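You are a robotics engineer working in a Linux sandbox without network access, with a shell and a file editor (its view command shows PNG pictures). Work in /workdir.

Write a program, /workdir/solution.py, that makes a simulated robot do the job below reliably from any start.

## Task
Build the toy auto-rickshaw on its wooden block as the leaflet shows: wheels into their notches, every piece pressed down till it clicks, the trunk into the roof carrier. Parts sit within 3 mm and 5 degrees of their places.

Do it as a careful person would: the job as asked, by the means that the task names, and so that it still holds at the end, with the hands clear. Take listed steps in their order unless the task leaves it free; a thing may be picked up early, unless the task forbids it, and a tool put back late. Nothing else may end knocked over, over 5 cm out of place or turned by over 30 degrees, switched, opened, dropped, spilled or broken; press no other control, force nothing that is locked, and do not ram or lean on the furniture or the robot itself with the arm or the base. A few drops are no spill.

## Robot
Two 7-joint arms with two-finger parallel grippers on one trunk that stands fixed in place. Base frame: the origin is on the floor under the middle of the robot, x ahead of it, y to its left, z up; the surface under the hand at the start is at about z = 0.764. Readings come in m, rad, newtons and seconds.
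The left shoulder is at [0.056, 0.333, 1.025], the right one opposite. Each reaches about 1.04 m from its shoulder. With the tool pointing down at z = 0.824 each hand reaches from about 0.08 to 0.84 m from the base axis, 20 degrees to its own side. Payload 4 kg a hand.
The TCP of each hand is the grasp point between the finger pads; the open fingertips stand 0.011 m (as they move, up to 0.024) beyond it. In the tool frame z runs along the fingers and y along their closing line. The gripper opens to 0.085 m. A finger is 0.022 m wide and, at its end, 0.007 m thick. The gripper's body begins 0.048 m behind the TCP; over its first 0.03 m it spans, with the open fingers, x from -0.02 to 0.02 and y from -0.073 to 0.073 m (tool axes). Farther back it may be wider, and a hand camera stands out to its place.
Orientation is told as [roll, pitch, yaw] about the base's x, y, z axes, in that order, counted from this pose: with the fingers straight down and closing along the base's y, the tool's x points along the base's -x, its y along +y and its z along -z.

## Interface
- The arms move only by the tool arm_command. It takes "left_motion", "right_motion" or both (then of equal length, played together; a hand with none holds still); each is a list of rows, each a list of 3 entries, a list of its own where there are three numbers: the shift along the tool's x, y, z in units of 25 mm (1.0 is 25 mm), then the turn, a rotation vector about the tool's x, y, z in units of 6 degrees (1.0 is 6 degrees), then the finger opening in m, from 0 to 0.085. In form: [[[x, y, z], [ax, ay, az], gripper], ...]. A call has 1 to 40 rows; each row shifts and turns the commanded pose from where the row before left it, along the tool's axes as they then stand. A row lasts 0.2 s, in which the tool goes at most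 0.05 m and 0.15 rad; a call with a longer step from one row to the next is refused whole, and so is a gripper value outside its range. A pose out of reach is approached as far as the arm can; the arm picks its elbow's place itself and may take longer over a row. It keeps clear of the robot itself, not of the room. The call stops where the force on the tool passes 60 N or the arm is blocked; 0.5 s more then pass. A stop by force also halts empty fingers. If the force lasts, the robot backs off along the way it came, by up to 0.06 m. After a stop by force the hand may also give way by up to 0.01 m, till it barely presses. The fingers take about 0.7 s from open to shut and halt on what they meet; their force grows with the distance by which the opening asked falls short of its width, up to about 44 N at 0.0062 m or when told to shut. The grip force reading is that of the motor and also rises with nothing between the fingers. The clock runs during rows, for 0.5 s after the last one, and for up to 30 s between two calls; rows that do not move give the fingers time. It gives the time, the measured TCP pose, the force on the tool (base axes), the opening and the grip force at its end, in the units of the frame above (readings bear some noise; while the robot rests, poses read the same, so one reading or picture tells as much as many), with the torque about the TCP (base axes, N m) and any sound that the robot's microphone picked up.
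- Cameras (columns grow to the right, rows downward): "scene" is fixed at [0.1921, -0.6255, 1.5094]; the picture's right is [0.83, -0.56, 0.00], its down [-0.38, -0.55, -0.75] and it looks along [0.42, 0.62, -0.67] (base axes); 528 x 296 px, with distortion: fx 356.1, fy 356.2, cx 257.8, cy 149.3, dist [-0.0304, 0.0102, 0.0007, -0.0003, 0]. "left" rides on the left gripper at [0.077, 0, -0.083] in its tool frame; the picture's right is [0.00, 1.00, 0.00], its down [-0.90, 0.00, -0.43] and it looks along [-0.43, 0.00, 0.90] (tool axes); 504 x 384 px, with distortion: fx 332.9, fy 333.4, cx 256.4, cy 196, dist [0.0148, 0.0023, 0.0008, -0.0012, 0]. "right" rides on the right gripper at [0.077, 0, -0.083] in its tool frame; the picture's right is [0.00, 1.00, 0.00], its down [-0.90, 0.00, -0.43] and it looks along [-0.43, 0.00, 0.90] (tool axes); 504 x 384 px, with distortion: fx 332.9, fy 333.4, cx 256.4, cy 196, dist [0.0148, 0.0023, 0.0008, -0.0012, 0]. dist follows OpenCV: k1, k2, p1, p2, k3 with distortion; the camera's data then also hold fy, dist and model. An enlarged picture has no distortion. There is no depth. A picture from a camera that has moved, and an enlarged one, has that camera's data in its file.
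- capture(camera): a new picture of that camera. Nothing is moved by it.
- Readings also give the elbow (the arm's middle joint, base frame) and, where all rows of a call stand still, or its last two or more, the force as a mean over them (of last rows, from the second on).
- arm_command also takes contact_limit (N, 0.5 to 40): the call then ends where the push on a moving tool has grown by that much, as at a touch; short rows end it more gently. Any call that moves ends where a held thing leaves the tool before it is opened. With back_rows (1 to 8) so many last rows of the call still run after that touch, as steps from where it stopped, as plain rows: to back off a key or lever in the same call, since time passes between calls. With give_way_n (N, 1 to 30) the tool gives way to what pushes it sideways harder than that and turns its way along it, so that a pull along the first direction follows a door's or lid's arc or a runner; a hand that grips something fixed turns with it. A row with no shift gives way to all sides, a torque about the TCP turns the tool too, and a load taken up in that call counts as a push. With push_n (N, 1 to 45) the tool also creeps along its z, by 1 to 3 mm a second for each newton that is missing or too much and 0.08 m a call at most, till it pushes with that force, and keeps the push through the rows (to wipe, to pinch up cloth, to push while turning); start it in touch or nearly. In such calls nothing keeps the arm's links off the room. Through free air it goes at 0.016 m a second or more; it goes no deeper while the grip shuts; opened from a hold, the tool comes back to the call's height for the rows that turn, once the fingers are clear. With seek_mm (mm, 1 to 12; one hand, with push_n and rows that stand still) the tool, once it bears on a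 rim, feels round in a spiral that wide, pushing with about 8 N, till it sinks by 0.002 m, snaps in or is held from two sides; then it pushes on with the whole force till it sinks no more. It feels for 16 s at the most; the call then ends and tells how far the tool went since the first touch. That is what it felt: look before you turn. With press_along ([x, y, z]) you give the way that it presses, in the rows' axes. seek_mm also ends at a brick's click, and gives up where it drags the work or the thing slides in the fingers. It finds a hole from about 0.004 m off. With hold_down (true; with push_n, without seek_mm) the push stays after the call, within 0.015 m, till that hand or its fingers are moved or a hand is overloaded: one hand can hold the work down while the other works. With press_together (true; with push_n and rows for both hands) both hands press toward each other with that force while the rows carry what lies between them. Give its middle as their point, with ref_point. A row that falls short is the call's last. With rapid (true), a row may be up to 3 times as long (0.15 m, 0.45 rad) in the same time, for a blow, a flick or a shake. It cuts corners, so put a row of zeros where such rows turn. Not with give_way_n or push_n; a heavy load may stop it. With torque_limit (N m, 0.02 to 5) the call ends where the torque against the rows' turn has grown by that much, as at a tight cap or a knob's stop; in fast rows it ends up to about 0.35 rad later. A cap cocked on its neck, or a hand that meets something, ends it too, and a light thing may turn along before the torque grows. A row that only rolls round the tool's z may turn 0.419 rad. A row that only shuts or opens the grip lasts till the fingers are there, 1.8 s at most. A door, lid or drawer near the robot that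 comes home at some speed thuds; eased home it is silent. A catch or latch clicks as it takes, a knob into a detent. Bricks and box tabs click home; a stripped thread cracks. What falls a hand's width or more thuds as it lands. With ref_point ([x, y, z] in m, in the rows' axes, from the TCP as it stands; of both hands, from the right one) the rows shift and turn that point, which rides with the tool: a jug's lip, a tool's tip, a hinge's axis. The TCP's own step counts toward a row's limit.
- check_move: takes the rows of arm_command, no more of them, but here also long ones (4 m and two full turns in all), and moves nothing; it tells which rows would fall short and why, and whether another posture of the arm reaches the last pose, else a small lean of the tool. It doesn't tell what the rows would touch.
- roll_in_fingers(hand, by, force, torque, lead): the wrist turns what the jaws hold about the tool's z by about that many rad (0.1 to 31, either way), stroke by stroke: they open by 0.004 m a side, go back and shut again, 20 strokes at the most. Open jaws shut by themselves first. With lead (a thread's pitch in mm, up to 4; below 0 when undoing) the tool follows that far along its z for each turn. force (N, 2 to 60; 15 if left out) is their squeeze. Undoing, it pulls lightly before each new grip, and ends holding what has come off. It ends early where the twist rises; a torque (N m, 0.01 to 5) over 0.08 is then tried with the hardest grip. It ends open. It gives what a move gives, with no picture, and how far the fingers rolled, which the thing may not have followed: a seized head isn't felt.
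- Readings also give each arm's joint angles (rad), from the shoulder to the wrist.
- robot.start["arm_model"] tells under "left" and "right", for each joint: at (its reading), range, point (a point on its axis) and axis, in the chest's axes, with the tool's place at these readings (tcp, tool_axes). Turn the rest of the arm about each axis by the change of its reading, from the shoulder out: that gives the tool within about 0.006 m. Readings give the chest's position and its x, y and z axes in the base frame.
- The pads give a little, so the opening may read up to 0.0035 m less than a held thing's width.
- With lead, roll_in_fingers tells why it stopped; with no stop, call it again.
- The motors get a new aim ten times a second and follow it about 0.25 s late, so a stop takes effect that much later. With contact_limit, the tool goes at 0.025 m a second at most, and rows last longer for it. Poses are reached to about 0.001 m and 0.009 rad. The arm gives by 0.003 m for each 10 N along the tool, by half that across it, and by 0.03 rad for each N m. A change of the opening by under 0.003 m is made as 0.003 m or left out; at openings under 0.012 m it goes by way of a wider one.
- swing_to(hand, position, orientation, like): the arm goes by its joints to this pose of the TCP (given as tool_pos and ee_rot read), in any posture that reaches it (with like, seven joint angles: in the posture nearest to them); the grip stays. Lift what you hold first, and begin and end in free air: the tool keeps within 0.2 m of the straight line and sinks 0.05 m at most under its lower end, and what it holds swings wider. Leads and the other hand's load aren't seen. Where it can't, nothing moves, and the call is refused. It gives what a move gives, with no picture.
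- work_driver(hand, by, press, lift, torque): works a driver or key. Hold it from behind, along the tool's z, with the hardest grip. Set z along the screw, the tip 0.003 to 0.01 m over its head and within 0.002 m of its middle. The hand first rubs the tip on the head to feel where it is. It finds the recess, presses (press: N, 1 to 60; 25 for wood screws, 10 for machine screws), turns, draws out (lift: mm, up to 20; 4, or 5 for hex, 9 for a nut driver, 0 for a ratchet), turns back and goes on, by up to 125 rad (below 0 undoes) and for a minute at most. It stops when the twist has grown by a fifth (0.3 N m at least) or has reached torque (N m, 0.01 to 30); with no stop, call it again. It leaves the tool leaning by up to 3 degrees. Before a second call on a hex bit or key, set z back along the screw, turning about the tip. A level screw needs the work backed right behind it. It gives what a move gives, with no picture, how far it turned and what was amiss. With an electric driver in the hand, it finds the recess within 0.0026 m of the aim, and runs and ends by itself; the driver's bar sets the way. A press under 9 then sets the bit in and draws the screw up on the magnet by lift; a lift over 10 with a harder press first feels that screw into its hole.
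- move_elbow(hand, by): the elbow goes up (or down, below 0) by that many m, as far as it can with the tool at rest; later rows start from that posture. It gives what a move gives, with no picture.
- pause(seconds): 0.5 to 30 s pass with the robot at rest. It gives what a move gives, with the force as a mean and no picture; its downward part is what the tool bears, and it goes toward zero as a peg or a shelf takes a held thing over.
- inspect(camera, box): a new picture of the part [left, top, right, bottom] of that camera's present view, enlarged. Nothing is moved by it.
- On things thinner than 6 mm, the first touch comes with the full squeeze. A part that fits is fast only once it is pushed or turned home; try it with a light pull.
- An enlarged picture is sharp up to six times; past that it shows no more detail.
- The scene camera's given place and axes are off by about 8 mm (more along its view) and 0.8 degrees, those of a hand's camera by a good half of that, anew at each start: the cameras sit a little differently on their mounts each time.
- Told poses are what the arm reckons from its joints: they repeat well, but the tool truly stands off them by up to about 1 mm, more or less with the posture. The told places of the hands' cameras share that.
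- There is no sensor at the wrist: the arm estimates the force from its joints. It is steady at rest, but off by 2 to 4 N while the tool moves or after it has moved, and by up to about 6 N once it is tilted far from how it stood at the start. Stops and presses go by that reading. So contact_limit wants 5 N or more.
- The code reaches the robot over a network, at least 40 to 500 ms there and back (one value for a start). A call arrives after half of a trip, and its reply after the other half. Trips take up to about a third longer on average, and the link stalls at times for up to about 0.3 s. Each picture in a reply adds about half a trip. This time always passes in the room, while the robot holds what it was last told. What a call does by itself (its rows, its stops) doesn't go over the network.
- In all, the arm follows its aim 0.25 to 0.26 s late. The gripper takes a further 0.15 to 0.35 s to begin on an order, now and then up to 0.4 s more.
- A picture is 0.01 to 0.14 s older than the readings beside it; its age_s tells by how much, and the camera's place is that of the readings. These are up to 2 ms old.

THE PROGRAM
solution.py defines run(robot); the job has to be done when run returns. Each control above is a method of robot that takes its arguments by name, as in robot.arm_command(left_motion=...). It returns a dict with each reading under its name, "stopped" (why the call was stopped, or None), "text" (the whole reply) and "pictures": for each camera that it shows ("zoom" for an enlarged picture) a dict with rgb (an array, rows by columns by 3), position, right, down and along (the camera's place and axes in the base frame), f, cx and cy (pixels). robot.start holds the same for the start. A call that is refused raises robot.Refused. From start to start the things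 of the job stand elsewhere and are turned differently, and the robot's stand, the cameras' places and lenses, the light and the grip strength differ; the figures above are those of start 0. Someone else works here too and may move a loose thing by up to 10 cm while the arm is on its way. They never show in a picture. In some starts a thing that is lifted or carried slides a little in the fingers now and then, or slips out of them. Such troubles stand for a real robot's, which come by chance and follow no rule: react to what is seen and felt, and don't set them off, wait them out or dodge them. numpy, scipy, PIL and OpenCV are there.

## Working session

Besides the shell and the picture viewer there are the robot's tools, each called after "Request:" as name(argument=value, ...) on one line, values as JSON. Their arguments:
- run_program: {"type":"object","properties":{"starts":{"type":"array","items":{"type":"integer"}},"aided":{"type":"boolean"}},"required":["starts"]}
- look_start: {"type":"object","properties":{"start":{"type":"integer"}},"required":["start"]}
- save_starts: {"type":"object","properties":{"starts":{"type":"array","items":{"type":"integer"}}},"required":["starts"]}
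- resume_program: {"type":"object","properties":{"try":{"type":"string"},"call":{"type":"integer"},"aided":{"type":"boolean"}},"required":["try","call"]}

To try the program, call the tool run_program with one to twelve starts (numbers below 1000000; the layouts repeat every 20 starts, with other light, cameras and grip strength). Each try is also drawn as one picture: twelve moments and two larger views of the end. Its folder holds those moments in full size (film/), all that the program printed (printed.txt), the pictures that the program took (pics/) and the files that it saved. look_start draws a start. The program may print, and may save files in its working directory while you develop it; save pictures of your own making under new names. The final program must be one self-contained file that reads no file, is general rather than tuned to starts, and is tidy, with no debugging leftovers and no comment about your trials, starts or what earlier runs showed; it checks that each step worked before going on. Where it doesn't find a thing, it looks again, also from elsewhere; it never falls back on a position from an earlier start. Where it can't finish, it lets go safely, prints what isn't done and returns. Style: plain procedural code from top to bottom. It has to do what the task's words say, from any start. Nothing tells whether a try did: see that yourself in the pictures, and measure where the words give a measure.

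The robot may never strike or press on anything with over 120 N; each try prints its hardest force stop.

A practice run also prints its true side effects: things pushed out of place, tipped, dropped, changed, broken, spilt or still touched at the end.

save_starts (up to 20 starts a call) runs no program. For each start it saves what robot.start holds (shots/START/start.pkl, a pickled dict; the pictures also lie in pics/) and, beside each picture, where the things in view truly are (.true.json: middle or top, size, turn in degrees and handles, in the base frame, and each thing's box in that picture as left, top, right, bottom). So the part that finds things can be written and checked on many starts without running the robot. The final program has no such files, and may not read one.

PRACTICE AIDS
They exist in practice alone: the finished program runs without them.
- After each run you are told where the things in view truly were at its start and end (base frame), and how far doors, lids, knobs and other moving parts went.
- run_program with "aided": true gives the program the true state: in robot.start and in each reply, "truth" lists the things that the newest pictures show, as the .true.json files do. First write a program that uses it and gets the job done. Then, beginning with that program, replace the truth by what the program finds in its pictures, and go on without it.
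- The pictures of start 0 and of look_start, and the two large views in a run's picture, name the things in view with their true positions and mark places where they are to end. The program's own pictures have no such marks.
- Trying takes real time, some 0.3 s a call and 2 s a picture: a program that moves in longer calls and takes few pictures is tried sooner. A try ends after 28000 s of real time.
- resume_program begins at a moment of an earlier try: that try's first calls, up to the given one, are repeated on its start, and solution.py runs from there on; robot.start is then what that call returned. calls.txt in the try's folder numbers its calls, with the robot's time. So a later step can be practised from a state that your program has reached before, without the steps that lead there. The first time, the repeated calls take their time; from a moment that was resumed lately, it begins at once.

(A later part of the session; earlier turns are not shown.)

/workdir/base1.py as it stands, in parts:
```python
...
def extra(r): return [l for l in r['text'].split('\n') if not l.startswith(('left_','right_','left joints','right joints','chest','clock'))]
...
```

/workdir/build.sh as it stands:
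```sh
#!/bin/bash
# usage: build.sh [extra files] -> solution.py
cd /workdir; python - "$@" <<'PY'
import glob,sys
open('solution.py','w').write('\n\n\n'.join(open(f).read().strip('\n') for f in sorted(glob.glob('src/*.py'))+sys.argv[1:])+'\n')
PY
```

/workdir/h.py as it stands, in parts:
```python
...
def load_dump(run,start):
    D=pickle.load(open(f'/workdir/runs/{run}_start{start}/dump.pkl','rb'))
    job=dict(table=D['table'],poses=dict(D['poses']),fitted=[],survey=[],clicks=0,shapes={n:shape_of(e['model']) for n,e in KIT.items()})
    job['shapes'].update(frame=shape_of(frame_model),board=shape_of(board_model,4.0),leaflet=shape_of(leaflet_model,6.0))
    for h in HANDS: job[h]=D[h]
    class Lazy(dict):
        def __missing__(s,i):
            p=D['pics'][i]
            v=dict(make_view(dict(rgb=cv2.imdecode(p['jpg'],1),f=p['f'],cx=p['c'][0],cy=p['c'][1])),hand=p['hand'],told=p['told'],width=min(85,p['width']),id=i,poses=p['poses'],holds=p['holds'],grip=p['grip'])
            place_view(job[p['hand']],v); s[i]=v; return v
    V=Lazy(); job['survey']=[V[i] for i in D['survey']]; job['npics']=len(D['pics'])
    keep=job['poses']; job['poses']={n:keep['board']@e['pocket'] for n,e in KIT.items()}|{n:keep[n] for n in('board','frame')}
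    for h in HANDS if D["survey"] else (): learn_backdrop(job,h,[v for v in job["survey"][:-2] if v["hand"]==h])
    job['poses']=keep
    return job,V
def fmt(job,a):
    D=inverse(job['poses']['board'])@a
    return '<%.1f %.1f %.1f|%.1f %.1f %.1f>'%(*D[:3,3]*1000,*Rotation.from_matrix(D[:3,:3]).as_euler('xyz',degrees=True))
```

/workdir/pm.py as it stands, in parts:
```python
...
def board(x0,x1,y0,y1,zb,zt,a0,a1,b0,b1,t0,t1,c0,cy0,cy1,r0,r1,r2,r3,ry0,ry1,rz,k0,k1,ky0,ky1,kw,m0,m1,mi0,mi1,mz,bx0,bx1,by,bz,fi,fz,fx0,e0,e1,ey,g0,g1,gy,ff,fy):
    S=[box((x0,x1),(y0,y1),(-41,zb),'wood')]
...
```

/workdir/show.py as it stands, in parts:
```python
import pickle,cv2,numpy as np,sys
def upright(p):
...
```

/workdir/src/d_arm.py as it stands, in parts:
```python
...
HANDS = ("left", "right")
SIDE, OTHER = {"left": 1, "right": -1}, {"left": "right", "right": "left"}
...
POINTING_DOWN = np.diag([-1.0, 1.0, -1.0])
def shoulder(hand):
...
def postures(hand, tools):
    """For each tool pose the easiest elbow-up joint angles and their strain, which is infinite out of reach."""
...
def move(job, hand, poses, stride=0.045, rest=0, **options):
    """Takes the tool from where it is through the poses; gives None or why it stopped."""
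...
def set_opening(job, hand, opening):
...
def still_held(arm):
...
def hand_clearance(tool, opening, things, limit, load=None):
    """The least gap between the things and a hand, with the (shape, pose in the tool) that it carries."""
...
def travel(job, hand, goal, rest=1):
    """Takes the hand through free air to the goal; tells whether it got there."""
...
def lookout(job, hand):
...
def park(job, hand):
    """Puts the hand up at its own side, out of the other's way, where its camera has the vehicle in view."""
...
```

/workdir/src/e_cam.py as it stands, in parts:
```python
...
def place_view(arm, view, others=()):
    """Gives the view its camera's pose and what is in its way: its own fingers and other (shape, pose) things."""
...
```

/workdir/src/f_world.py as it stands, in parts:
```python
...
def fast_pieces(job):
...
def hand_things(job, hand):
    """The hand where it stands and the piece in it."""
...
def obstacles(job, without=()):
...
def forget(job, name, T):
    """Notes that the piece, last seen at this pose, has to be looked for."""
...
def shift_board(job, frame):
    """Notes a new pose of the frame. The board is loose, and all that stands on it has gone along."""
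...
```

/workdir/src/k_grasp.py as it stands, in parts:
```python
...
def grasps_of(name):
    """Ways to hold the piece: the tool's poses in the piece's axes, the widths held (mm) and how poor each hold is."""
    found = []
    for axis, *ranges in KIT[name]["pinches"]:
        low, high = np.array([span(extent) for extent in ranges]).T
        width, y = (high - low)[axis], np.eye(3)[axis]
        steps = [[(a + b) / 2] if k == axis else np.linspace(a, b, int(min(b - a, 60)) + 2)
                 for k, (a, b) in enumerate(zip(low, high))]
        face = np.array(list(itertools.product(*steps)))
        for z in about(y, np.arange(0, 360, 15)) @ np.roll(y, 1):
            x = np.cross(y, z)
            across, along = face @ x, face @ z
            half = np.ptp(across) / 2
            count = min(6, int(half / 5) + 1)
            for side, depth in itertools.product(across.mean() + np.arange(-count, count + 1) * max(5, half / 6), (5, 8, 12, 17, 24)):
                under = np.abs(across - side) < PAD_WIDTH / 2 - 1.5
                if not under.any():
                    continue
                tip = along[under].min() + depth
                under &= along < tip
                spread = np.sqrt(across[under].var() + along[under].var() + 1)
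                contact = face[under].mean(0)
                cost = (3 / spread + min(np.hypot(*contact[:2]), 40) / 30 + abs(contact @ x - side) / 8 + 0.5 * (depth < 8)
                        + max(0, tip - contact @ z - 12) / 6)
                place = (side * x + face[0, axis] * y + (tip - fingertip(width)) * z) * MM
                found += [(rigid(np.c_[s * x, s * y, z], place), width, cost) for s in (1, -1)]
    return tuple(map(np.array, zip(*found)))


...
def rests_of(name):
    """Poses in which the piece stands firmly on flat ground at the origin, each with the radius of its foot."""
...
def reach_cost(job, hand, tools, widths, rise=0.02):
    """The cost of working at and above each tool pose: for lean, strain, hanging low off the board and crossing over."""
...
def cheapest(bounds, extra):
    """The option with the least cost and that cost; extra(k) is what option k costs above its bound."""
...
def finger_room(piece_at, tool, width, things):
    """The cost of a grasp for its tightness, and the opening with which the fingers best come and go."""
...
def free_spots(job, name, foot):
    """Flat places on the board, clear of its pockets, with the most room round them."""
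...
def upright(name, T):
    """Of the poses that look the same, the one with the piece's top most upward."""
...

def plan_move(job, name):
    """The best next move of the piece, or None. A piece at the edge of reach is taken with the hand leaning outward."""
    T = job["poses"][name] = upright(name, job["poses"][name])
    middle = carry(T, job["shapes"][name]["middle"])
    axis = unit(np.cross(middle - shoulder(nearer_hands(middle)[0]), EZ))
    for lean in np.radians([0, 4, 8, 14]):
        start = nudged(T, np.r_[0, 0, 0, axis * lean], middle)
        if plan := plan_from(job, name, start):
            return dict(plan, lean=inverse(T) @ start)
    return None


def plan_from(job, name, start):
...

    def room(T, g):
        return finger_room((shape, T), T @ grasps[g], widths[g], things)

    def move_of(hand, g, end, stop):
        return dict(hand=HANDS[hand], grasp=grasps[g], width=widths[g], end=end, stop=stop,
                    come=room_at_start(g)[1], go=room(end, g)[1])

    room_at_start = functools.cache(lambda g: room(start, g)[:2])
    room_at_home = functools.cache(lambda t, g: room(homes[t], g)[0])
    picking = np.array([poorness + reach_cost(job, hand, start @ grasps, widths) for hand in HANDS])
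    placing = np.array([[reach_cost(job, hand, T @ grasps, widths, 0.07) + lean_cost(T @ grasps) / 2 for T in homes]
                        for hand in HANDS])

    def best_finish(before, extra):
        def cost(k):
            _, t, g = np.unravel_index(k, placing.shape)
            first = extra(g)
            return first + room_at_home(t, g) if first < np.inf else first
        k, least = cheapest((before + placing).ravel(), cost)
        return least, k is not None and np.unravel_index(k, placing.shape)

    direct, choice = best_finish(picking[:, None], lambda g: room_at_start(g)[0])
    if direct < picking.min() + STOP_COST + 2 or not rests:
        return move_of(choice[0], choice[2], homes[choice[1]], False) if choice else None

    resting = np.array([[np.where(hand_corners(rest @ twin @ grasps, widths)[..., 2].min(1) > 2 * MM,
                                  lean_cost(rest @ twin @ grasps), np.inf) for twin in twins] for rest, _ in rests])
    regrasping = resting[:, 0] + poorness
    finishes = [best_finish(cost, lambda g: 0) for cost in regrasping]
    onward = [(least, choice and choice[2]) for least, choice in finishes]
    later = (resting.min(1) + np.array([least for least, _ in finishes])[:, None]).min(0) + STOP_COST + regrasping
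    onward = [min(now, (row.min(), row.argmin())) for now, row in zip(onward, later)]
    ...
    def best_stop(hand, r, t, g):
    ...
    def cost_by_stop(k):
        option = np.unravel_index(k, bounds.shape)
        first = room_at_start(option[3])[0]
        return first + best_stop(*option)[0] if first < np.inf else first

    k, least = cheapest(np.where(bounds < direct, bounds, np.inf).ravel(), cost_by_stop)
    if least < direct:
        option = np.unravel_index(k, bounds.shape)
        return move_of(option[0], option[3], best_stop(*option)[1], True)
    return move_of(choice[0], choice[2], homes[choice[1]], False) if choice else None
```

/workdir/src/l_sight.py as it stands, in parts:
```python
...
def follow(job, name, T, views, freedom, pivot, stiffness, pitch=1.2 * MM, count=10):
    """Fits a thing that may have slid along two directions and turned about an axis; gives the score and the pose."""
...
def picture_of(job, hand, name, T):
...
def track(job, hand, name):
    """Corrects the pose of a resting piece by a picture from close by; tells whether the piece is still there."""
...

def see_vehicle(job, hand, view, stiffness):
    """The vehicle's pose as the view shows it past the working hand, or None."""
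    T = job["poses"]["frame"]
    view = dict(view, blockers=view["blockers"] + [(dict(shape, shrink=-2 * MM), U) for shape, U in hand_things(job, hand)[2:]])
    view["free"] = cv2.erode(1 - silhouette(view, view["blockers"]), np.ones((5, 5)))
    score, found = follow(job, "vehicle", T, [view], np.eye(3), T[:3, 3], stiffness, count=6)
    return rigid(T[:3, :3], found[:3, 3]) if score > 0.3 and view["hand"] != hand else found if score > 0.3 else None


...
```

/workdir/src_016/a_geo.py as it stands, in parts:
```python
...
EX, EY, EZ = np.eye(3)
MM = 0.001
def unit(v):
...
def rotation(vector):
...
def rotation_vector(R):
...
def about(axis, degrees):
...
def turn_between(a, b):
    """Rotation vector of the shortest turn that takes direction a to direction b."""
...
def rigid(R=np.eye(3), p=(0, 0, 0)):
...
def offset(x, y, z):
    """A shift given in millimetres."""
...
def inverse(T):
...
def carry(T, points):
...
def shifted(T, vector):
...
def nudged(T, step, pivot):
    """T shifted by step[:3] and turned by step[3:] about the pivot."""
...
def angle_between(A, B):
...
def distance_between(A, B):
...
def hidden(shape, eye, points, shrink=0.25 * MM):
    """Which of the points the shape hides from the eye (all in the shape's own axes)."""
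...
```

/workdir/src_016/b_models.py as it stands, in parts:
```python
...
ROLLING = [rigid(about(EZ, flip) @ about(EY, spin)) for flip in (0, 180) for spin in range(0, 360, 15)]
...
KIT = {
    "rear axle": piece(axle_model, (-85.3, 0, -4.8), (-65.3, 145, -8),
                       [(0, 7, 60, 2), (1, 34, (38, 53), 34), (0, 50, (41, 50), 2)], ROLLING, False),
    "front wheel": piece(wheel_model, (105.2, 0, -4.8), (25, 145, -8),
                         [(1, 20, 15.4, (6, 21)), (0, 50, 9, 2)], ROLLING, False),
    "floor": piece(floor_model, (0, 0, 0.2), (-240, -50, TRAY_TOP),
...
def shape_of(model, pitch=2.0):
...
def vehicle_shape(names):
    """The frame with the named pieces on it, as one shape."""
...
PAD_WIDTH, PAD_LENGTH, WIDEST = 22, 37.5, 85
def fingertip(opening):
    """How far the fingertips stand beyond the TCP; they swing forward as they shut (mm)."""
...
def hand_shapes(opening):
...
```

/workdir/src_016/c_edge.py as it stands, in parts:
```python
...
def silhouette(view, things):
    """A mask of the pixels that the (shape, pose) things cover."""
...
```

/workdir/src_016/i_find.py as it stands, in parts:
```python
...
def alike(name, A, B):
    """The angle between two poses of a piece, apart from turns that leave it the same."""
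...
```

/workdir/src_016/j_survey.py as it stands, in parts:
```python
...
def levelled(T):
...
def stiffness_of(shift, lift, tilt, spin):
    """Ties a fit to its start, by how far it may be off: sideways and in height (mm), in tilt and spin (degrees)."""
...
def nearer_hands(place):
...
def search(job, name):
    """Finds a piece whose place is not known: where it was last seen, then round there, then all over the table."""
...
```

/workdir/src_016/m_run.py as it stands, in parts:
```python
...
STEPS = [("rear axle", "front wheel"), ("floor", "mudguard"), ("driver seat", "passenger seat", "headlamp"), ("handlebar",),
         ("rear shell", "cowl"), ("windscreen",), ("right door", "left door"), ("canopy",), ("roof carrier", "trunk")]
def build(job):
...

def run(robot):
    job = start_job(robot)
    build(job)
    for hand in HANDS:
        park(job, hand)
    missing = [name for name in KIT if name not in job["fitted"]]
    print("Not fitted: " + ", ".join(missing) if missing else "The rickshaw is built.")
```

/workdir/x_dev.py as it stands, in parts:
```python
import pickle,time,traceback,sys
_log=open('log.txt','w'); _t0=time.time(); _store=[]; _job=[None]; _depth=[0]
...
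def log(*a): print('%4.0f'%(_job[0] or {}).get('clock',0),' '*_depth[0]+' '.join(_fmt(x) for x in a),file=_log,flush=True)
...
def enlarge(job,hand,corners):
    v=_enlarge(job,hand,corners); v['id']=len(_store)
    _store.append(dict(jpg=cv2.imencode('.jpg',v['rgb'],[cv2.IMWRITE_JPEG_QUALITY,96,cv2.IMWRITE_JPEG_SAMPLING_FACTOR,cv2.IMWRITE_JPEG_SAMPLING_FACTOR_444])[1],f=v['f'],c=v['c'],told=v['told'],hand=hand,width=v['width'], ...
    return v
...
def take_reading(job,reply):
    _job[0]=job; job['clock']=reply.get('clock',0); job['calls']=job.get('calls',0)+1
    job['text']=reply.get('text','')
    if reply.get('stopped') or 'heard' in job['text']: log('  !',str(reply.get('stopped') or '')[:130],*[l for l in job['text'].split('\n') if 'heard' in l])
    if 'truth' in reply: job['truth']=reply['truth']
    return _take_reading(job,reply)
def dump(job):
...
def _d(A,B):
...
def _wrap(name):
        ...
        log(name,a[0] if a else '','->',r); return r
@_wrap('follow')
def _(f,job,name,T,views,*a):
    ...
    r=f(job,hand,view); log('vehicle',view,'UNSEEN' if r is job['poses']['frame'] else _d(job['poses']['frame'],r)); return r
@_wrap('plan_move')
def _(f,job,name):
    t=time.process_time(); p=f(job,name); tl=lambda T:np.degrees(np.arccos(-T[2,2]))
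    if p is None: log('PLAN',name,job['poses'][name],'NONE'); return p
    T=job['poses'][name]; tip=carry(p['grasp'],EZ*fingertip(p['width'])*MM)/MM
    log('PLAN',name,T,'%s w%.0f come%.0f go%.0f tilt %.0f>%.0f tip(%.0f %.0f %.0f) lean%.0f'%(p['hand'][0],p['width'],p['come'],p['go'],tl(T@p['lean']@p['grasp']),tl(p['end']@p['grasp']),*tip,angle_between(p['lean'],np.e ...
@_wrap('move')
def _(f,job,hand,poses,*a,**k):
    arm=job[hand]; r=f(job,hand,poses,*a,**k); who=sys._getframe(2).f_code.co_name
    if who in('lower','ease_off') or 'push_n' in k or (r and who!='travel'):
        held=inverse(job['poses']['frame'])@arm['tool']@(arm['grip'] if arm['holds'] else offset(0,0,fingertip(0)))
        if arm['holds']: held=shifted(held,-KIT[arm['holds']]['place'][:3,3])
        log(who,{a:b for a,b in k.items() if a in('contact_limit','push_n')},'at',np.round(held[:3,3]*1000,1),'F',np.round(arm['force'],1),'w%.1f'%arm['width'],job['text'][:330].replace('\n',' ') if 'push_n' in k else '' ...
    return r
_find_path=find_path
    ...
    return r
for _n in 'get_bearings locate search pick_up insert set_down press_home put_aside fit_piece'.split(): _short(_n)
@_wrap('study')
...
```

```bash
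cd /workdir; rm -rf .git; python - <<'E'
def sub(f,old,new,cnt=1):
    s=open(f).read(); assert old in s,(f,old); open(f,'w').write(s.replace(old,new,cnt))
s=open('src/l_sight.py').read()
s=s[:s.index('def see_vehicle')]+'''def see_vehicle(job, hand, view, freedom, stiffness):
    """The vehicle's pose as the view shows it past the piece in the working hand, or None."""
    T = job["poses"]["frame"]
    view = dict(view, blockers=view["blockers"] + [(dict(shape, shrink=-2 * MM), U) for shape, U in hand_things(job, hand)[2:]])
    view["free"] = cv2.erode(1 - silhouette(view, view["blockers"]), np.ones((5, 5)))
    score, found = follow(job, "vehicle", T, [view], freedom, T[:3, 3], stiffness, count=7)
    return found if score > 0.3 else None


def both_views(job, hand, name, T):
    """Pictures of a piece near the pose T from the working hand and from the other, which watches from its lookout.

    The vehicle is set to where the working hand's camera finds it, and the other camera is shifted to agree with that.
    So the small errors of both arms drop out."""
    frame = job["poses"]["frame"]
    own, other = (picture_of(job, camera, "vehicle", frame) for camera in (hand, OTHER[hand]))
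    views = [picture_of(job, hand, name, T)]
    found = see_vehicle(job, hand, own, np.eye(3), stiffness_of(2, 0.02, 0.01, 0.3))
    if found is not None:
        shift_board(job, levelled(shifted(found, EZ * (frame[2, 3] - found[2, 3]))))
    found = see_vehicle(job, hand, other, other["T"][:3, :3].T * [[1], [1], [0]], stiffness_of(0.7, 0.7, 0.01, 0.02))
    if found is not None:
        view = picture_of(job, OTHER[hand], name, T)
        views.append(dict(view, T=job["poses"]["frame"] @ inverse(found) @ view["T"]))
    return views


def check_grip(job, hand):
    """Sees how the piece sits in the fingers, where it may have slid and turned; tells whether it could be made out."""
    arm, name = job[hand], job[hand]["holds"]
    views = both_views(job, hand, name, arm["tool"] @ arm["grip"])
    T, R = arm["tool"] @ arm["grip"], np.kron(np.eye(2), arm["tool"][:3, :3])
    stiffness = R @ np.diag(8 / np.r_[np.full(3, MM), np.radians([0.7, 1.5, 0.7])] ** 2) @ R.T
    for pitch, count in ((1.2 * MM, 10), (3 * MM, 12)):
        score, found = follow(job, name, T, views, arm["tool"][:3, [0, 2, 1]].T, arm["tool"][:3, 3], stiffness, pitch, count)
        if score > 0.38:
            arm["grip"] = inverse(arm["tool"]) @ found
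            return True
    return False


def inspect_piece(job, hand, name):
    """Corrects the pose of a piece that was let go in the vehicle; tells whether it could be made out there."""
    views = both_views(job, hand, name, job["poses"][name])
    T = job["poses"][name]
    score, found = follow(job, name, T, views, T[:3, [0, 2, 1]].T, T[:3, 3], stiffness_of(2, 3, 3, 3), count=7)
    if score > 0.3:
        job["poses"][name] = found
    return score > 0.3
'''
open('src/l_sight.py','w').write(s)

# ---- planner
sub('src/k_grasp.py','(5, 8, 12, 17, 24)):','(3.5, 5, 8, 12, 17, 24)):')
sub('src/k_grasp.py','+ 0.5 * (depth < 8)\n','+ max(0, 8 - depth) ** 2 / 18\n')
s=open('src/k_grasp.py').read()
a=s.index('def plan_move'); b=s.index('    def room(T, g):')
s=s[:a]+'''def giver_of(job):
    """The hand that holds a piece out for the other to take, or None."""
    return next((hand for hand in HANDS if job[hand]["holds"]), None)


def plan_move(job, name):
    """The best next move of the piece, or None. A piece at the edge of reach is taken with the hand leaning outward.

    A move names hand, grasp, width, the openings to come and to go with, the piece's pose at its end and what that end is:
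    its "place", a "stop" on the board or a "handover"."""
    T = job["poses"][name] = upright(name, job["poses"][name])
    middle = carry(T, job["shapes"][name]["middle"])
    axis = unit(np.cross(middle - shoulder(nearer_hands(middle)[0]), EZ))
    for lean in np.radians([0] if giver_of(job) else [0, 4, 8, 14]):
        start = nudged(T, np.r_[0, 0, 0, axis * lean], middle)
        if plan := plan_from(job, name, start) or (None if giver_of(job) else plan_handover(job, name, start)):
            return dict(plan, lean=inverse(T) @ start)
    return None


def shortlist(grasps, costs, tightness):
    """The cheapest grasps that have room, no two of them much alike, and their costs."""
    chosen = {}
    for g in np.argsort(costs)[:np.isfinite(costs).sum()]:
        new = all(distance_between(grasps[g], grasps[h]) > 0.006 or angle_between(grasps[g], grasps[h]) > 20 for h in chosen)
        if len(chosen) < 30 and new and (cost := costs[g] + tightness(g)) < np.inf:
            chosen[g] = cost
    return chosen


def plan_handover(job, name, start):
    """A move that holds the piece out over the board so that the other hand can take it as its place demands."""
    shape, things = job["shapes"][name], obstacles(job, [name])
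    grasps, widths, poorness = grasps_of(name)
    home = job["poses"]["frame"] @ KIT[name]["place"]
    spots = carry(job["poses"]["board"], np.array([(-230, 0, 130), (230, 0, 130), (0, -40, 260)]) * MM)

    def choices(hand, T):
        return shortlist(grasps, poorness + reach_cost(job, hand, T @ grasps, widths),
                         lambda g: finger_room((shape, T), T @ grasps[g], widths[g], things)[0])

    @functools.cache
    def meeting(hand, first, last):
        opened = [(part, grasps[first]) for opening in (widths[first], WIDEST) for part in hand_shapes(min(opening, widths[first] + 10))]
        if min(hand_clearance(grasps[last] @ offset(0, 0, -back), min(WIDEST, widths[last] + 8), opened, 0.005) for back in (0, 25)) < 0.005:
            return np.inf, None
        turns = about(EZ, np.arange(0, 360, 20)) @ rotation(turn_between(unit(grasps[first, :3, 2] + grasps[last, :3, 2]), -EZ))
        poses = np.array([rigid(R, spot - R @ shape["middle"]) for spot in spots for R in turns])
        pairs = (hand, first), (OTHER[hand], last)
        cost = sum(reach_cost(job, side, poses @ grasps[g], np.full(len(poses), widths[g])) for side, g in pairs)
        apart = sum(-SIDE[side] * (poses @ grasps[g])[:, 1, 2] for side, g in pairs)
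        cost += np.where(apart > 0.4, 2 - apart + 3 * poses[:, 2, 3], np.inf)
        k, least = cheapest(cost, lambda k: 0 if all(hand_clearance(poses[k] @ grasps[g], WIDEST, things, 0.03) >= 0.03
                                                     for _, g in pairs) else np.inf)
        return least, poses[k] if k is not None else None

    options = {}
    for hand in HANDS:
        firsts = choices(hand, start)
        lasts = choices(OTHER[hand], home) if firsts else {}
        options.update({(hand, first, last): firsts[first] + lasts[last] for first in firsts for last in lasts})
    k, _ = cheapest(np.array(list(options.values())), lambda k: meeting(*list(options)[k])[0])
    if k is None:
        return None
    hand, g, _ = option = list(options)[k]
    return dict(hand=hand, grasp=grasps[g], width=widths[g], end=meeting(*option)[1], kind="handover",
                come=finger_room((shape, start), start @ grasps[g], widths[g], things)[1])


def plan_from(job, name, start):
    """The best move of the piece to its place or, where no grasp serves both ends, to a stop on the board."""
    shape, things, giver = job["shapes"][name], obstacles(job, [name]), giver_of(job)
    grasps, widths, poorness = grasps_of(name)
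    twins = np.array(KIT[name]["twins"])
    homes = job["poses"]["frame"] @ KIT[name]["place"] @ twins
    rests = rests_of(name)
    giving = [(part, job[giver]["tool"]) for more in (0, 10)
              for part in hand_shapes(min(WIDEST, job[giver]["width"] + more))] if giver else []

'''+s[b:]
s=s.replace('''    def move_of(hand, g, end, stop):
        return dict(hand=HANDS[hand], grasp=grasps[g], width=widths[g], end=end, stop=stop,''','''    def move_of(hand, g, end, kind):
        return dict(hand=HANDS[hand], grasp=grasps[g], width=widths[g], end=end, kind=kind,''')
s=s.replace("functools.cache(lambda g: room(start, g)[:2])","functools.cache(lambda g: finger_room((shape, start), start @ grasps[g], widths[g], things + giving))")
s=s.replace('''picking = np.array([poorness + reach_cost(job, hand, start @ grasps, widths) for hand in HANDS])''','''picking = np.array([poorness + reach_cost(job, hand, start @ grasps, widths) + (np.inf if hand == giver else 0)
                        for hand in HANDS])''')
s=s.replace("homes[choice[1]], False)",'homes[choice[1]], "place")').replace("best_stop(*option)[1], True)",'best_stop(*option)[1], "stop")')
open('src/k_grasp.py','w').write(s)
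E
cat > src/l_work.py <<'E'
# ---------------------------------------------------------------- handling a piece

STAND_OFF, LOW_HOVER, OVERHANG = 45, 0.012, 0.075
HOPS = [np.zeros(3), *about(EZ, np.arange(0, 360, 60)) @ EX * 0.0018, *about(EZ, np.arange(30, 360, 60)) @ EX * 0.0033]


def lower(job, hand, depth, force, stride=1.5 * MM):
    """Lowers the tool slowly by the depth or till it meets the force."""
    move(job, hand, [shifted(job[hand]["tool"], -EZ * depth)], stride, rest=2, contact_limit=force)


def ease_off(job, hand, free):
    """Raises the tool till it bears about as little as it did in free air."""
    for _ in range(4):
        push = job[hand]["force"][2] - free
        if push > 5:
            move(job, hand, [shifted(job[hand]["tool"], EZ * (push - 2) / 4 * MM)], 3 * MM, rest=2)


def push_down(job, hand, free, force, lowest):
    """Pushes down step by step till a click is heard, the tool bears the force or it has sunk to the lowest height."""
    arm, clicks = job[hand], job["clicks"]
    for _ in range(9):
        missing = force - (arm["force"][2] - free)
        if job["clicks"] > clicks or missing < 3 or arm["tool"][2, 3] < lowest:
            break
        move(job, hand, [shifted(arm["tool"], -EZ * min(3, missing / 3.5) * MM)], 1.5 * MM, rest=2)
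    ease_off(job, hand, free)


def let_go(job, hand, opening):
    arm = job[hand]
    set_opening(job, hand, opening)
    arm["holds"], arm["stays"] = None, False
    move(job, hand, [arm["tool"] @ offset(0, 0, -STAND_OFF)], 0.012, rest=2)


def pick_up(job, name, plan):
    """Takes the piece, from where it lies or from the other hand, and lifts it; tells whether the hand holds it."""
    hand, arm, planned, giver = plan["hand"], job[plan["hand"]], job["poses"][name], giver_of(job)
    set_opening(job, hand, plan["come"])
    if not travel(job, hand, planned @ plan["lean"] @ plan["grasp"] @ offset(0, 0, -STAND_OFF), rest=2):
        return False
    if not track(job, hand, name):
        return False
    T = job["poses"][name]
    goal = T @ plan["lean"] @ plan["grasp"]
    if distance_between(T, planned) > 0.012 or hand_clearance(goal, plan["come"], obstacles(job, [name]), MM) < 0.3 * MM:
        return False
    move(job, hand, [goal @ offset(0, 0, 10 - STAND_OFF), goal], 0.005, rest=2, contact_limit=10)
    arm["held_width"] = plan["width"]
    miss = inverse(arm["tool"]) @ goal
    if np.linalg.norm(miss[:3, 3]) < 0.003:
        set_opening(job, hand, 0)
    forget(job, name, T)
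    if arm["opening"] or not still_held(arm):
        let_go(job, hand, plan["come"])
        return False
    arm["holds"] = name
    arm["grip"] = rigid(rotation(rotation_vector(miss[:3, :3]) * EY), miss[:3, 3] * [1, 0, 1]) @ inverse(plan["grasp"])
    if giver:
        let_go(job, giver, min(WIDEST, job[giver]["width"] + 10))
    else:
        move(job, hand, [shifted(arm["tool"], EZ * 0.018)], 0.005, rest=1)
    return True


def bring_over(job, hand, end):
    """Carries the held piece to a height over its end pose where it is clear of everything."""
    arm, things = job[hand], obstacles(job)
    load = job["shapes"][arm["holds"]], arm["grip"]
    tools = [shifted(end @ inverse(arm["grip"]), EZ * height) for height in np.arange(0.025, 0.13, 0.01)]
    tools = [tool for tool, strain in zip(tools, postures(hand, tools)[1]) if strain < np.inf]
    if not tools:
        return False
    goal = max(tools, key=lambda tool: hand_clearance(tool, arm["width"], things, 0.012, load))
    return travel(job, hand, goal, rest=2)


def come_down(job, hand, goal, height):
    """Lines the tool up over the goal, then lowers it to the height over it."""
    level = rigid(goal[:3, :3], np.r_[goal[:2, 3], max(job[hand]["tool"][2, 3], goal[2, 3] + height)])
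    move(job, hand, [level, shifted(goal, EZ * height)], 0.005, rest=2, contact_limit=8)


def hold_out(job, name, plan):
    """Holds the piece where the other hand can take it; tells whether it got there."""
    arm = job[plan["hand"]]
    arm["stays"] = travel(job, plan["hand"], plan["end"] @ inverse(arm["grip"]), rest=2)
    return arm["stays"]


def set_down(job, name, plan):
    """Stands the held piece on the board; tells whether it got there."""
    hand, arm = plan["hand"], job[plan["hand"]]
    if not bring_over(job, hand, plan["end"]):
        return False
    check_grip(job, hand)
    goal, free = plan["end"] @ inverse(arm["grip"]), arm["force"][2]
    come_down(job, hand, goal, 0.005)
    lower(job, hand, arm["tool"][2, 3] - goal[2, 3] + 0.002, 5, 0.7 * MM)
    ease_off(job, hand, free)
    job["poses"][name] = shifted(plan["end"], (arm["tool"][:3, 3] - goal[:3, 3]) * [1, 1, 0])
    let_go(job, hand, plan["go"])
    return True


def nearly_home(job, name, T):
    """Whether the piece at this pose is in its notch or tray, or has its peg in the socket."""
    home = job["poses"]["frame"] @ KIT[name]["place"]
    x, y, z = T[:3, 3] - home[:3, 3]
    if KIT[name]["clicks"]:
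        return np.hypot(x, y) < 0.003 and z < 0.0052 and alike(name, T, home) < 9
    return np.linalg.norm([x, y, z]) < 0.0024 and alike(name, upright(name, T), home) < (9 if KIT[name]["twins"] is ROLLING else 4)


def insert(job, name, plan):
    """Lowers the held piece into its place, pushes it as hard as the grip allows and lets go; tells whether it went in.

    Where its peg lands on the rim, the piece is lifted, looked at again and tried a little to the sides."""
    hand, arm, clicks = plan["hand"], job[plan["hand"]], job["clicks"]
    home, clicking = inverse(job["poses"]["frame"]) @ plan["end"], KIT[name]["clicks"]
    if not bring_over(job, hand, plan["end"]):
        return False
    for count in (0, 1, 1, 7, 13):
        if not still_held(arm) or not check_grip(job, hand):
            return False
        end = job["poses"]["frame"] @ home
        goal = end @ inverse(arm["grip"])
        lever = np.linalg.norm((goal - end)[:2, 3])
        if hand_clearance(goal, arm["width"], obstacles(job), MM) < -2 * MM:
            return False
        come_down(job, hand, goal, LOW_HOVER)
        for hop in HOPS[:count]:
            if hop.any():
                come_down(job, hand, shifted(goal, hop), LOW_HOVER)
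            free = arm["force"][2]
            lower(job, hand, arm["tool"][2, 3] - goal[2, 3] + 0.002, 10 if clicking else 5)
            if job["clicks"] > clicks or arm["tool"][2, 3] - goal[2, 3] < (0.005 if clicking else 0.003):
                firm = clicking and job["clicks"] == clicks and home[0, 3] < OVERHANG
                push_down(job, hand, free, min(38, 0.6 / lever) if firm else 0, goal[2, 3] - 0.002)
                if job["clicks"] > clicks or (check_grip(job, hand) and nearly_home(job, name, arm["tool"] @ arm["grip"])):
                    job["poses"][name] = job["poses"]["frame"] @ home
                    let_go(job, hand, plan["go"])
                    return True
                count = 0
            move(job, hand, [shifted(arm["tool"], EZ * max(0.004, goal[2, 3] + LOW_HOVER - arm["tool"][2, 3]))], 0.005, rest=2)
            if not count or not still_held(arm):
                break
    return False


def press_poses(job, name, hands, room):
    """The hand and the tool pose that put shut fingertips on the piece's top, as near over its peg as there is room."""
    shape, T = job["shapes"][name], job["poses"][name]
    top = shape["skin"]["p"][shape["skin"]["n"][:, 2] > 0.95]
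    top = top[~hidden(shape, EZ * 2.0, top)]
    top = top[np.argsort(np.linalg.norm(top[:, :2], axis=1))[:400:4]]
    turns = about(EZ, np.arange(0, 360, 30)) @ levelled(T)[:3, :3] @ POINTING_DOWN
    tools = np.array([rigid(R, point + EZ * fingertip(0) * MM) for point in carry(T, top) for R in turns])
    lever = np.repeat(np.linalg.norm(top[:, :2], axis=1), len(turns))
    bounds = np.ravel([lever / 0.004 + reach_cost(job, hand, tools, 0 * lever) + room(tools) for hand in hands])
    others = obstacles(job, [name])

    def tightness(k):
        tool = tools[k % len(tools)]
        gap = min(hand_clearance(shifted(tool, EZ * up), 0, others, 4 * MM) for up in (-0.003, 0.01))
        return 3 * MM / gap if gap > MM and hand_clearance(shifted(tool, EZ * 3 * MM), 0, [(shape, T)], 3 * MM) > 2 * MM else np.inf

    k, _ = cheapest(bounds, tightness)
    return (None, None) if k is None else (hands[k // len(tools)], tools[k % len(tools)])


def touch_top(job, name, hands=HANDS, room=lambda tools: 0):
    """Brings shut fingertips down on the piece; gives the hand and the force that it bore in free air."""
    hand, goal = press_poses(job, name, hands, room)
    if hand is None:
        return None, 0
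    set_opening(job, hand, 0)
    if not travel(job, hand, shifted(goal, EZ * 0.03), rest=2):
        return None, 0
    come_down(job, hand, goal, 0.006)
    free = job[hand]["force"][2]
    lower(job, hand, 0.011, 8)
    return hand, free


def press_home(job, name):
    """Presses the piece, whose peg is in its socket, down with shut fingers; gives the hand that did.

    Where the piece lies beyond the block, the other hand holds the vehicle's rear down meanwhile."""
    forward, holder, hands, room = job["poses"]["frame"][:3, 0], None, HANDS, lambda tools: 0
    if KIT[name]["place"][0, 3] > OVERHANG:
        rear = "left" if forward[1] < 0 else "right"
        holder, _ = touch_top(job, "passenger seat", [rear], lambda tools: 3 + 3 * tools[:, :3, 0] @ forward)
    if holder:
        move(job, holder, [], rest=3, push_n=12, hold_down=True)
        job[holder]["stays"] = True
        hands, room = [OTHER[holder]], lambda tools: 3 - 3 * tools[:, :3, 0] @ forward
    hand, free = touch_top(job, name, hands, room)
    if hand:
        push_down(job, hand, free, 50, job[hand]["tool"][2, 3] - 0.006)
    for used in filter(None, (hand, holder)):
        move(job, used, [shifted(job[used]["tool"], EZ * 0.045)], 0.01, rest=2)
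        job[used]["stays"] = False
    if hand and holder:
        park(job, holder)
    return hand


def put_aside(job, hand):
    """Frees the hand: a piece that it still holds is lowered onto a free part of the board."""
    arm, name = job[hand], job[hand]["holds"]
    shape, T = job["shapes"][name], arm["tool"] @ arm["grip"]
    job["poses"].pop(name, None)
    if arm["width"] > 0.8:
        bottom = carry(T, shape["hull"])[:, 2].min()
        base = np.r_[carry(T, shape["middle"])[:2], bottom]
        for spot in free_spots(job, name, min(shape["reach"], 0.04)):
            if bring_over(job, hand, shifted(T, spot - base)):
                lower(job, hand, 0.13, 6, 3 * MM)
                break
    forget(job, name, arm["tool"] @ arm["grip"])
    let_go(job, hand, min(WIDEST, max(arm["width"], arm["held_width"]) + 12))


def make_fast(job, hand, name, clicks):
    """Checks the piece that was let go at its place and presses it till it clicks; tells whether it is home."""
    if job["clicks"] > clicks:
        return True
    home = inverse(job["poses"]["frame"]) @ job["poses"][name]
    if not inspect_piece(job, hand, name) or not nearly_home(job, name, job["poses"][name]):
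        return False
    if not KIT[name]["clicks"]:
        return True
    hand = press_home(job, name)
    if hand is None or job["clicks"] > clicks:
        return hand is not None
    return inspect_piece(job, hand, name) and distance_between(job["poses"][name], job["poses"]["frame"] @ home) < 0.7 * MM


def fit_piece(job, name):
    """Brings the piece to its place, finding it anew as often as it gets away; tells whether it sits there."""
    for _ in range(14):
        if giver := giver_of(job):
            park(job, OTHER[giver])
            job["poses"].pop(name, None)
            if not still_held(job[giver]) or not check_grip(job, giver):
                put_aside(job, giver)
                continue
            job["poses"][name] = job[giver]["tool"] @ job[giver]["grip"]
        elif name not in job["poses"] and not search(job, name):
            return False
        plan, clicks = plan_move(job, name), job["clicks"]
        if plan is None:
            put_aside(job, giver) if giver else forget(job, name, job["poses"][name])
        elif not pick_up(job, name, plan):
            continue
        elif not dict(place=insert, stop=set_down, handover=hold_out)[plan["kind"]](job, name, plan):
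            put_aside(job, plan["hand"])
        elif plan["kind"] == "place":
            home = inverse(job["poses"]["frame"]) @ job["poses"][name]
            if make_fast(job, plan["hand"], name, clicks):
                if KIT[name]["clicks"]:
                    job["poses"][name] = job["poses"]["frame"] @ home
                job["fitted"].append(name)
                job["shapes"]["vehicle"] = vehicle_shape(fast_pieces(job))
                return True
            forget(job, name, job["poses"][name])
    return False
E
python - <<'E'
def sub(f,old,new,cnt=1):
    s=open(f).read(); assert old in s,(f,old); open(f,'w').write(s.replace(old,new,cnt))
sub('/workdir/src/m_run.py','''    for hand in HANDS:
        park(job, hand)''','''    if giver := giver_of(job):
        put_aside(job, giver)
    for hand in HANDS:
        park(job, hand)''')
E
grep -n "parked" src/*.py h.py t14.py; cat t14.py
```

```text
# offline planner test on the studied poses of run 015
from h import *
def show(job,name,p):
    T=job['poses'][name]; a=T@p['lean']@p['grasp']; b=p['end']@p['grasp']; tl=lambda T:np.degrees(np.arccos(-T[2,2]))
    tip=carry(p['grasp'],EZ*fingertip(p['width'])*MM)/MM
    return '%s w%.0f come%.0f go%.0f tilt %.0f>%.0f tip(%.0f %.0f %.0f) %s'%(p['hand'][0],p['width'],p['come'],p['go'],tl(a),tl(b),*tip,fmt(job,p['end']) if p['stop'] else '')+(' LEAN %.0f'%angle_between(p['lean'],np.eye(4)) if angle_between(p['lean'],np.eye(4))>1 else '')
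if __name__=='__main__':
  for s in map(int,sys.argv[2:]):
    job,V=load_dump('015',s); find_leaflet(job,[job['survey'][i] for i in(1,5,8)])
    for name in KIT:
        if name not in job['poses'] or (s,name)==(46,'cowl'): print(s,name,'missing'); job['poses'][name]=job['poses']['frame']@KIT[name]['place']; continue
        loose=np.linalg.norm(job['poses'][name]-job['poses']['board']@KIT[name]['pocket'])>0.05
        for leg in range(3):
            if sys.argv[1]=='loose' and not loose: break
            t=time.time(); p=plan_move(job,name)
            if sys.argv[1]=='all' or not p or p['stop'] or leg or time.time()-t>4: print(s,name,p and show(job,name,p),'%.1fs'%(time.time()-t),flush=True)
            if not p or not p['stop']: break
            job['poses'][name]=p['end']
        job['poses'][name]=job['poses']['frame']@KIT[name]['place']
```

```bash
cd /workdir; sed -i 's/alike(name, upright(name, T), home)/alike(name, T, home)/' src/l_work.py; python - <<'E'
s=open('x_dev.py').read()
s=s.replace("clock=job.get('clock')))","clock=job.get('clock'),other=(job[OTHER[hand]]['tool'],job[OTHER[hand]]['width'],job[OTHER[hand]]['holds'],job[OTHER[hand]].get('grip')),fitted=list(job['fitted'])))\n    job['calls']+=1")
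s=s.replace("job['calls']=job.get('calls',0)+1","job['calls']=job.get('calls',-1)+1")
a=s.index("@_wrap('follow')"); b=s.index("@_wrap('plan_move')")
s=s[:a]+'''_notes=[]
@_wrap('follow')
def _(f,job,name,T,views,*a,**k):
    r=f(job,name,T,views,*a,**k); who=sys._getframe(2).f_code.co_name
    if name=='vehicle': _notes.append('%s%d %.2f%s'%(views[0]['hand'][0],views[0]['id'],r[0],'(%.1f %.1f %.1f)'%tuple((inverse(T)@r[1])[:3,3]*1000)))
    else: log(who,*views,'%.2f'%r[0],_d(T,r[1]),*(['|',*_notes] if _notes else [])); _notes.clear()
    return r
'''+s[b:]
s=s.replace("p['come'],p['go'],","p['come'],p.get('go',0),").replace("*(['STOP',p['end']] if p['stop'] else [])","*([p['kind'].upper(),p['end']] if p['kind']!='place' else [])")
s=s.replace("if who in('lower','ease_off') or","if who in('lower','push_down') or")
s=s.replace("job['text'][:330].replace('\\n',' ') if 'push_n' in k else '')","job['text'][:200].replace('\\n',' ') if 'push_n' in k else '')")
s=s.replace("set_down press_home put_aside fit_piece'","set_down hold_out press_home put_aside fit_piece'")
s+='''
@_wrap('fit_piece')
def _(f,job,name):
    if name in job['fitted']: return True
    if not os.path.exists('base.pkl'): pickle.dump({h:job[h]['evidence'].astype(np.float16) for h in HANDS},open('base.pkl','wb'))
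    state={k:({a:b for a,b in v.items() if a!='evidence'} if k in HANDS else v) for k,v in job.items() if k not in('robot','shapes','survey','truth')}
    pickle.dump(state,open('ck_%s.pkl'%name.replace(' ','_'),'wb')); log('==',name,'call',job['calls'],'frame',np.round(job['poses']['frame'][:3,3]*1000,1).tolist())
    return f(job,name)
'''
s=s.replace("import pickle,time,traceback,sys","import pickle,time,traceback,sys,os")
open('x_dev.py','w').write(s)
open('x_res.py','w').write('''def run(robot):
    job=pickle.load(open('/workdir/runs/%s/ck_%s.pkl'%RES,'rb')); base=pickle.load(open('/workdir/runs/%s/base.pkl'%RES[0],'rb'))
    job.update(robot=robot,survey=[],shapes={name: shape_of(entry["model"]) for name, entry in KIT.items()})
    job["shapes"].update(frame=shape_of(frame_model), board=shape_of(board_model, 4.0), leaflet=shape_of(leaflet_model, 6.0),vehicle=vehicle_shape(fast_pieces(job)))
    for h in HANDS: job[h]['evidence']=base[h].astype(np.float32)
    _job[0]=job
    try:
        if 'before' in globals(): before(job)
        for name in itertools.chain(*STEPS):
            if not fit_piece(job,name) or name==UNTIL: break
    except Exception: log('CRASH'); traceback.print_exc(file=_log); _log.flush()
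    log('END fitted',len(job['fitted'])); dump(job)
''')
s=open('h.py').read()
s=s.replace("place_view(job[p['hand']],v); s[i]=v; return v","""v['other']=p.get('other'); v['fitted']=p.get('fitted')
            place_view(job[p['hand']],v,[(x,p['other'][0]) for x in hand_shapes(p['other'][1])] if 'other' in p else ()); s[i]=v; return v""")
s=s.replace("    for h in HANDS: job[h]=D[h]\n","    job['shapes']['vehicle']=job['shapes']['frame']; job['last_seen']={}\n    for h in HANDS: job[h]=dict(D[h],holds=None)\n")
open('h.py','w').write(s)
s=open('t14.py').read()
s=s.replace("p['go'],tl(a)","p.get('go',0),tl(a)").replace("fmt(job,p['end']) if p['stop'] else ''","p['kind']+fmt(job,p['end']) if p['kind']!='place' else ''")
s=s.replace("not p or p['stop'] or leg","not p or p['kind']!='place' or leg").replace("if not p or not p['stop']: break\n            job['poses'][name]=p['end']","""for h in HANDS: job[h]['holds']=None
            if not p or p['kind']=='place': break
            job['poses'][name]=p['end']
            if p['kind']=='handover': job[p['hand']].update(holds=name,tool=p['end']@p['grasp'],width=p['width'])""")
open('t14.py','w').write(s)
E
cat > res.sh <<'E'
#!/bin/bash
# usage: res.sh run_start piece until [extra.py] -> builds a resume program, prints the call number
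echo "RES=('$1','${2// /_}'); UNTIL='$3'" > x_cfg.py; ./build.sh x_dev.py x_cfg.py x_res.py $4; grep "== $2" runs/$1/log.txt
E
chmod +x res.sh; export OMP_NUM_THREADS=1; (timeout 560 python t14.py odd 40 43 45 > a.txt 2>&1 &) ; timeout 560 python t14.py odd 41 42 48 > b.txt 2>&1; sleep 20; cat a.txt b.txt | cut -c1-170
```

```text
40 driver seat l w34 come42 go42 tilt 47>45 tip(2 0 14) stop<79.9 105.1 -25.7|0.0 0.0 170.1> 3.0s
40 driver seat r w34 come46 go46 tilt 0>0 tip(0 0 3)  0.2s
40 cowl r w49 come61 go61 tilt 46>45 tip(10 -20 24) stop<114.2 -52.0 9.0|-90.0 0.0 170.1> LEAN 4 5.3s
40 cowl l w17 come29 go29 tilt 45>45 tip(0 -42 24)  1.5s
43 headlamp None 2.3s
/workdir/t14.py:16: UserWarning: Gimbal lock detected. Setting third angle to zero since it is not possible to uniquely determine all angles.
  if sys.argv[1]=='all' or not p or p['kind']!='place' or leg or time.time()-t>4: print(s,name,p and show(job,name,p),'%.1fs'%(time.time()-t),flush=True)
43 driver seat l w34 come46 go46 tilt 1>0 tip(-4 0 12) stop<-230.0 166.7 -13.0|170.1 -90.0 0.0> 1.2s
43 driver seat r w34 come46 go46 tilt 45>45 tip(-0 0 12)  0.2s
43 cowl r w56 come61 go68 tilt 1>0 tip(4 -0 21) stop<326.9 142.0 -15.8|-180.0 89.5 110.1> 2.0s
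43 cowl r w56 come68 go68 tilt 30>60 tip(-2 5 21) stop<-181.6 14.9 17.0|-90.0 0.0 90.1> 1.5s
43 cowl l w17 come29 go29 tilt 45>45 tip(0 -42 24)  1.7s
45 passenger seat l w67 come79 go79 tilt 7>15 tip(-8 0 12) stop<-322.9 48.0 -2.2|10.0 -90.0 0.0> 0.6s
45 passenger seat l w67 come79 go79 tilt 60>30 tip(4 0 11)  0.4s
45 cowl r w56 come61 go68 tilt 45>45 tip(5 16 21) stop<167.1 150.1 17.0|-90.0 0.0 -130.0> 1.7s
45 cowl r w17 come29 go29 tilt 45>45 tip(0 -42 24)  1.4s
/workdir/t14.py:16: UserWarning: Gimbal lock detected. Setting third angle to zero since it is not possible to uniquely determine all angles.
  if sys.argv[1]=='all' or not p or p['kind']!='place' or leg or time.time()-t>4: print(s,name,p and show(job,name,p),'%.1fs'%(time.time()-t),flush=True)
41 rear axle missing
41 driver seat l w31 come43 go43 tilt 14>0 tip(-5 0 8) stop<-190.1 -19.8 -13.0|90.1 -90.0 0.0> 1.9s
41 driver seat r w34 come46 go46 tilt 45>45 tip(-0 0 12)  0.1s
42 mudguard l w35 come47 go47 tilt 30>60 tip(22 2 18) stop<-278.0 15.2 -15.5|130.0 -90.0 0.0> 9.8s
42 mudguard r w36 come48 go48 tilt 60>30 tip(4 0 25)  0.1s
48 front wheel r w50 come62 go62 tilt 57>60 tip(0 -1 0) stop<200.0 60.0 -0.0|180.0 0.0 -30.1> 1.8s
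48 front wheel r w15 come27 go27 tilt 0>0 tip(0 0 9)  1.1s
48 driver seat l w34 come46 go46 tilt 6>15 tip(2 0 13) stop<-125.0 166.7 -21.0|10.1 90.0 0.0> 2.2s
48 driver seat r w34 come46 go46 tilt 45>45 tip(0 0 12)  0.2s
```

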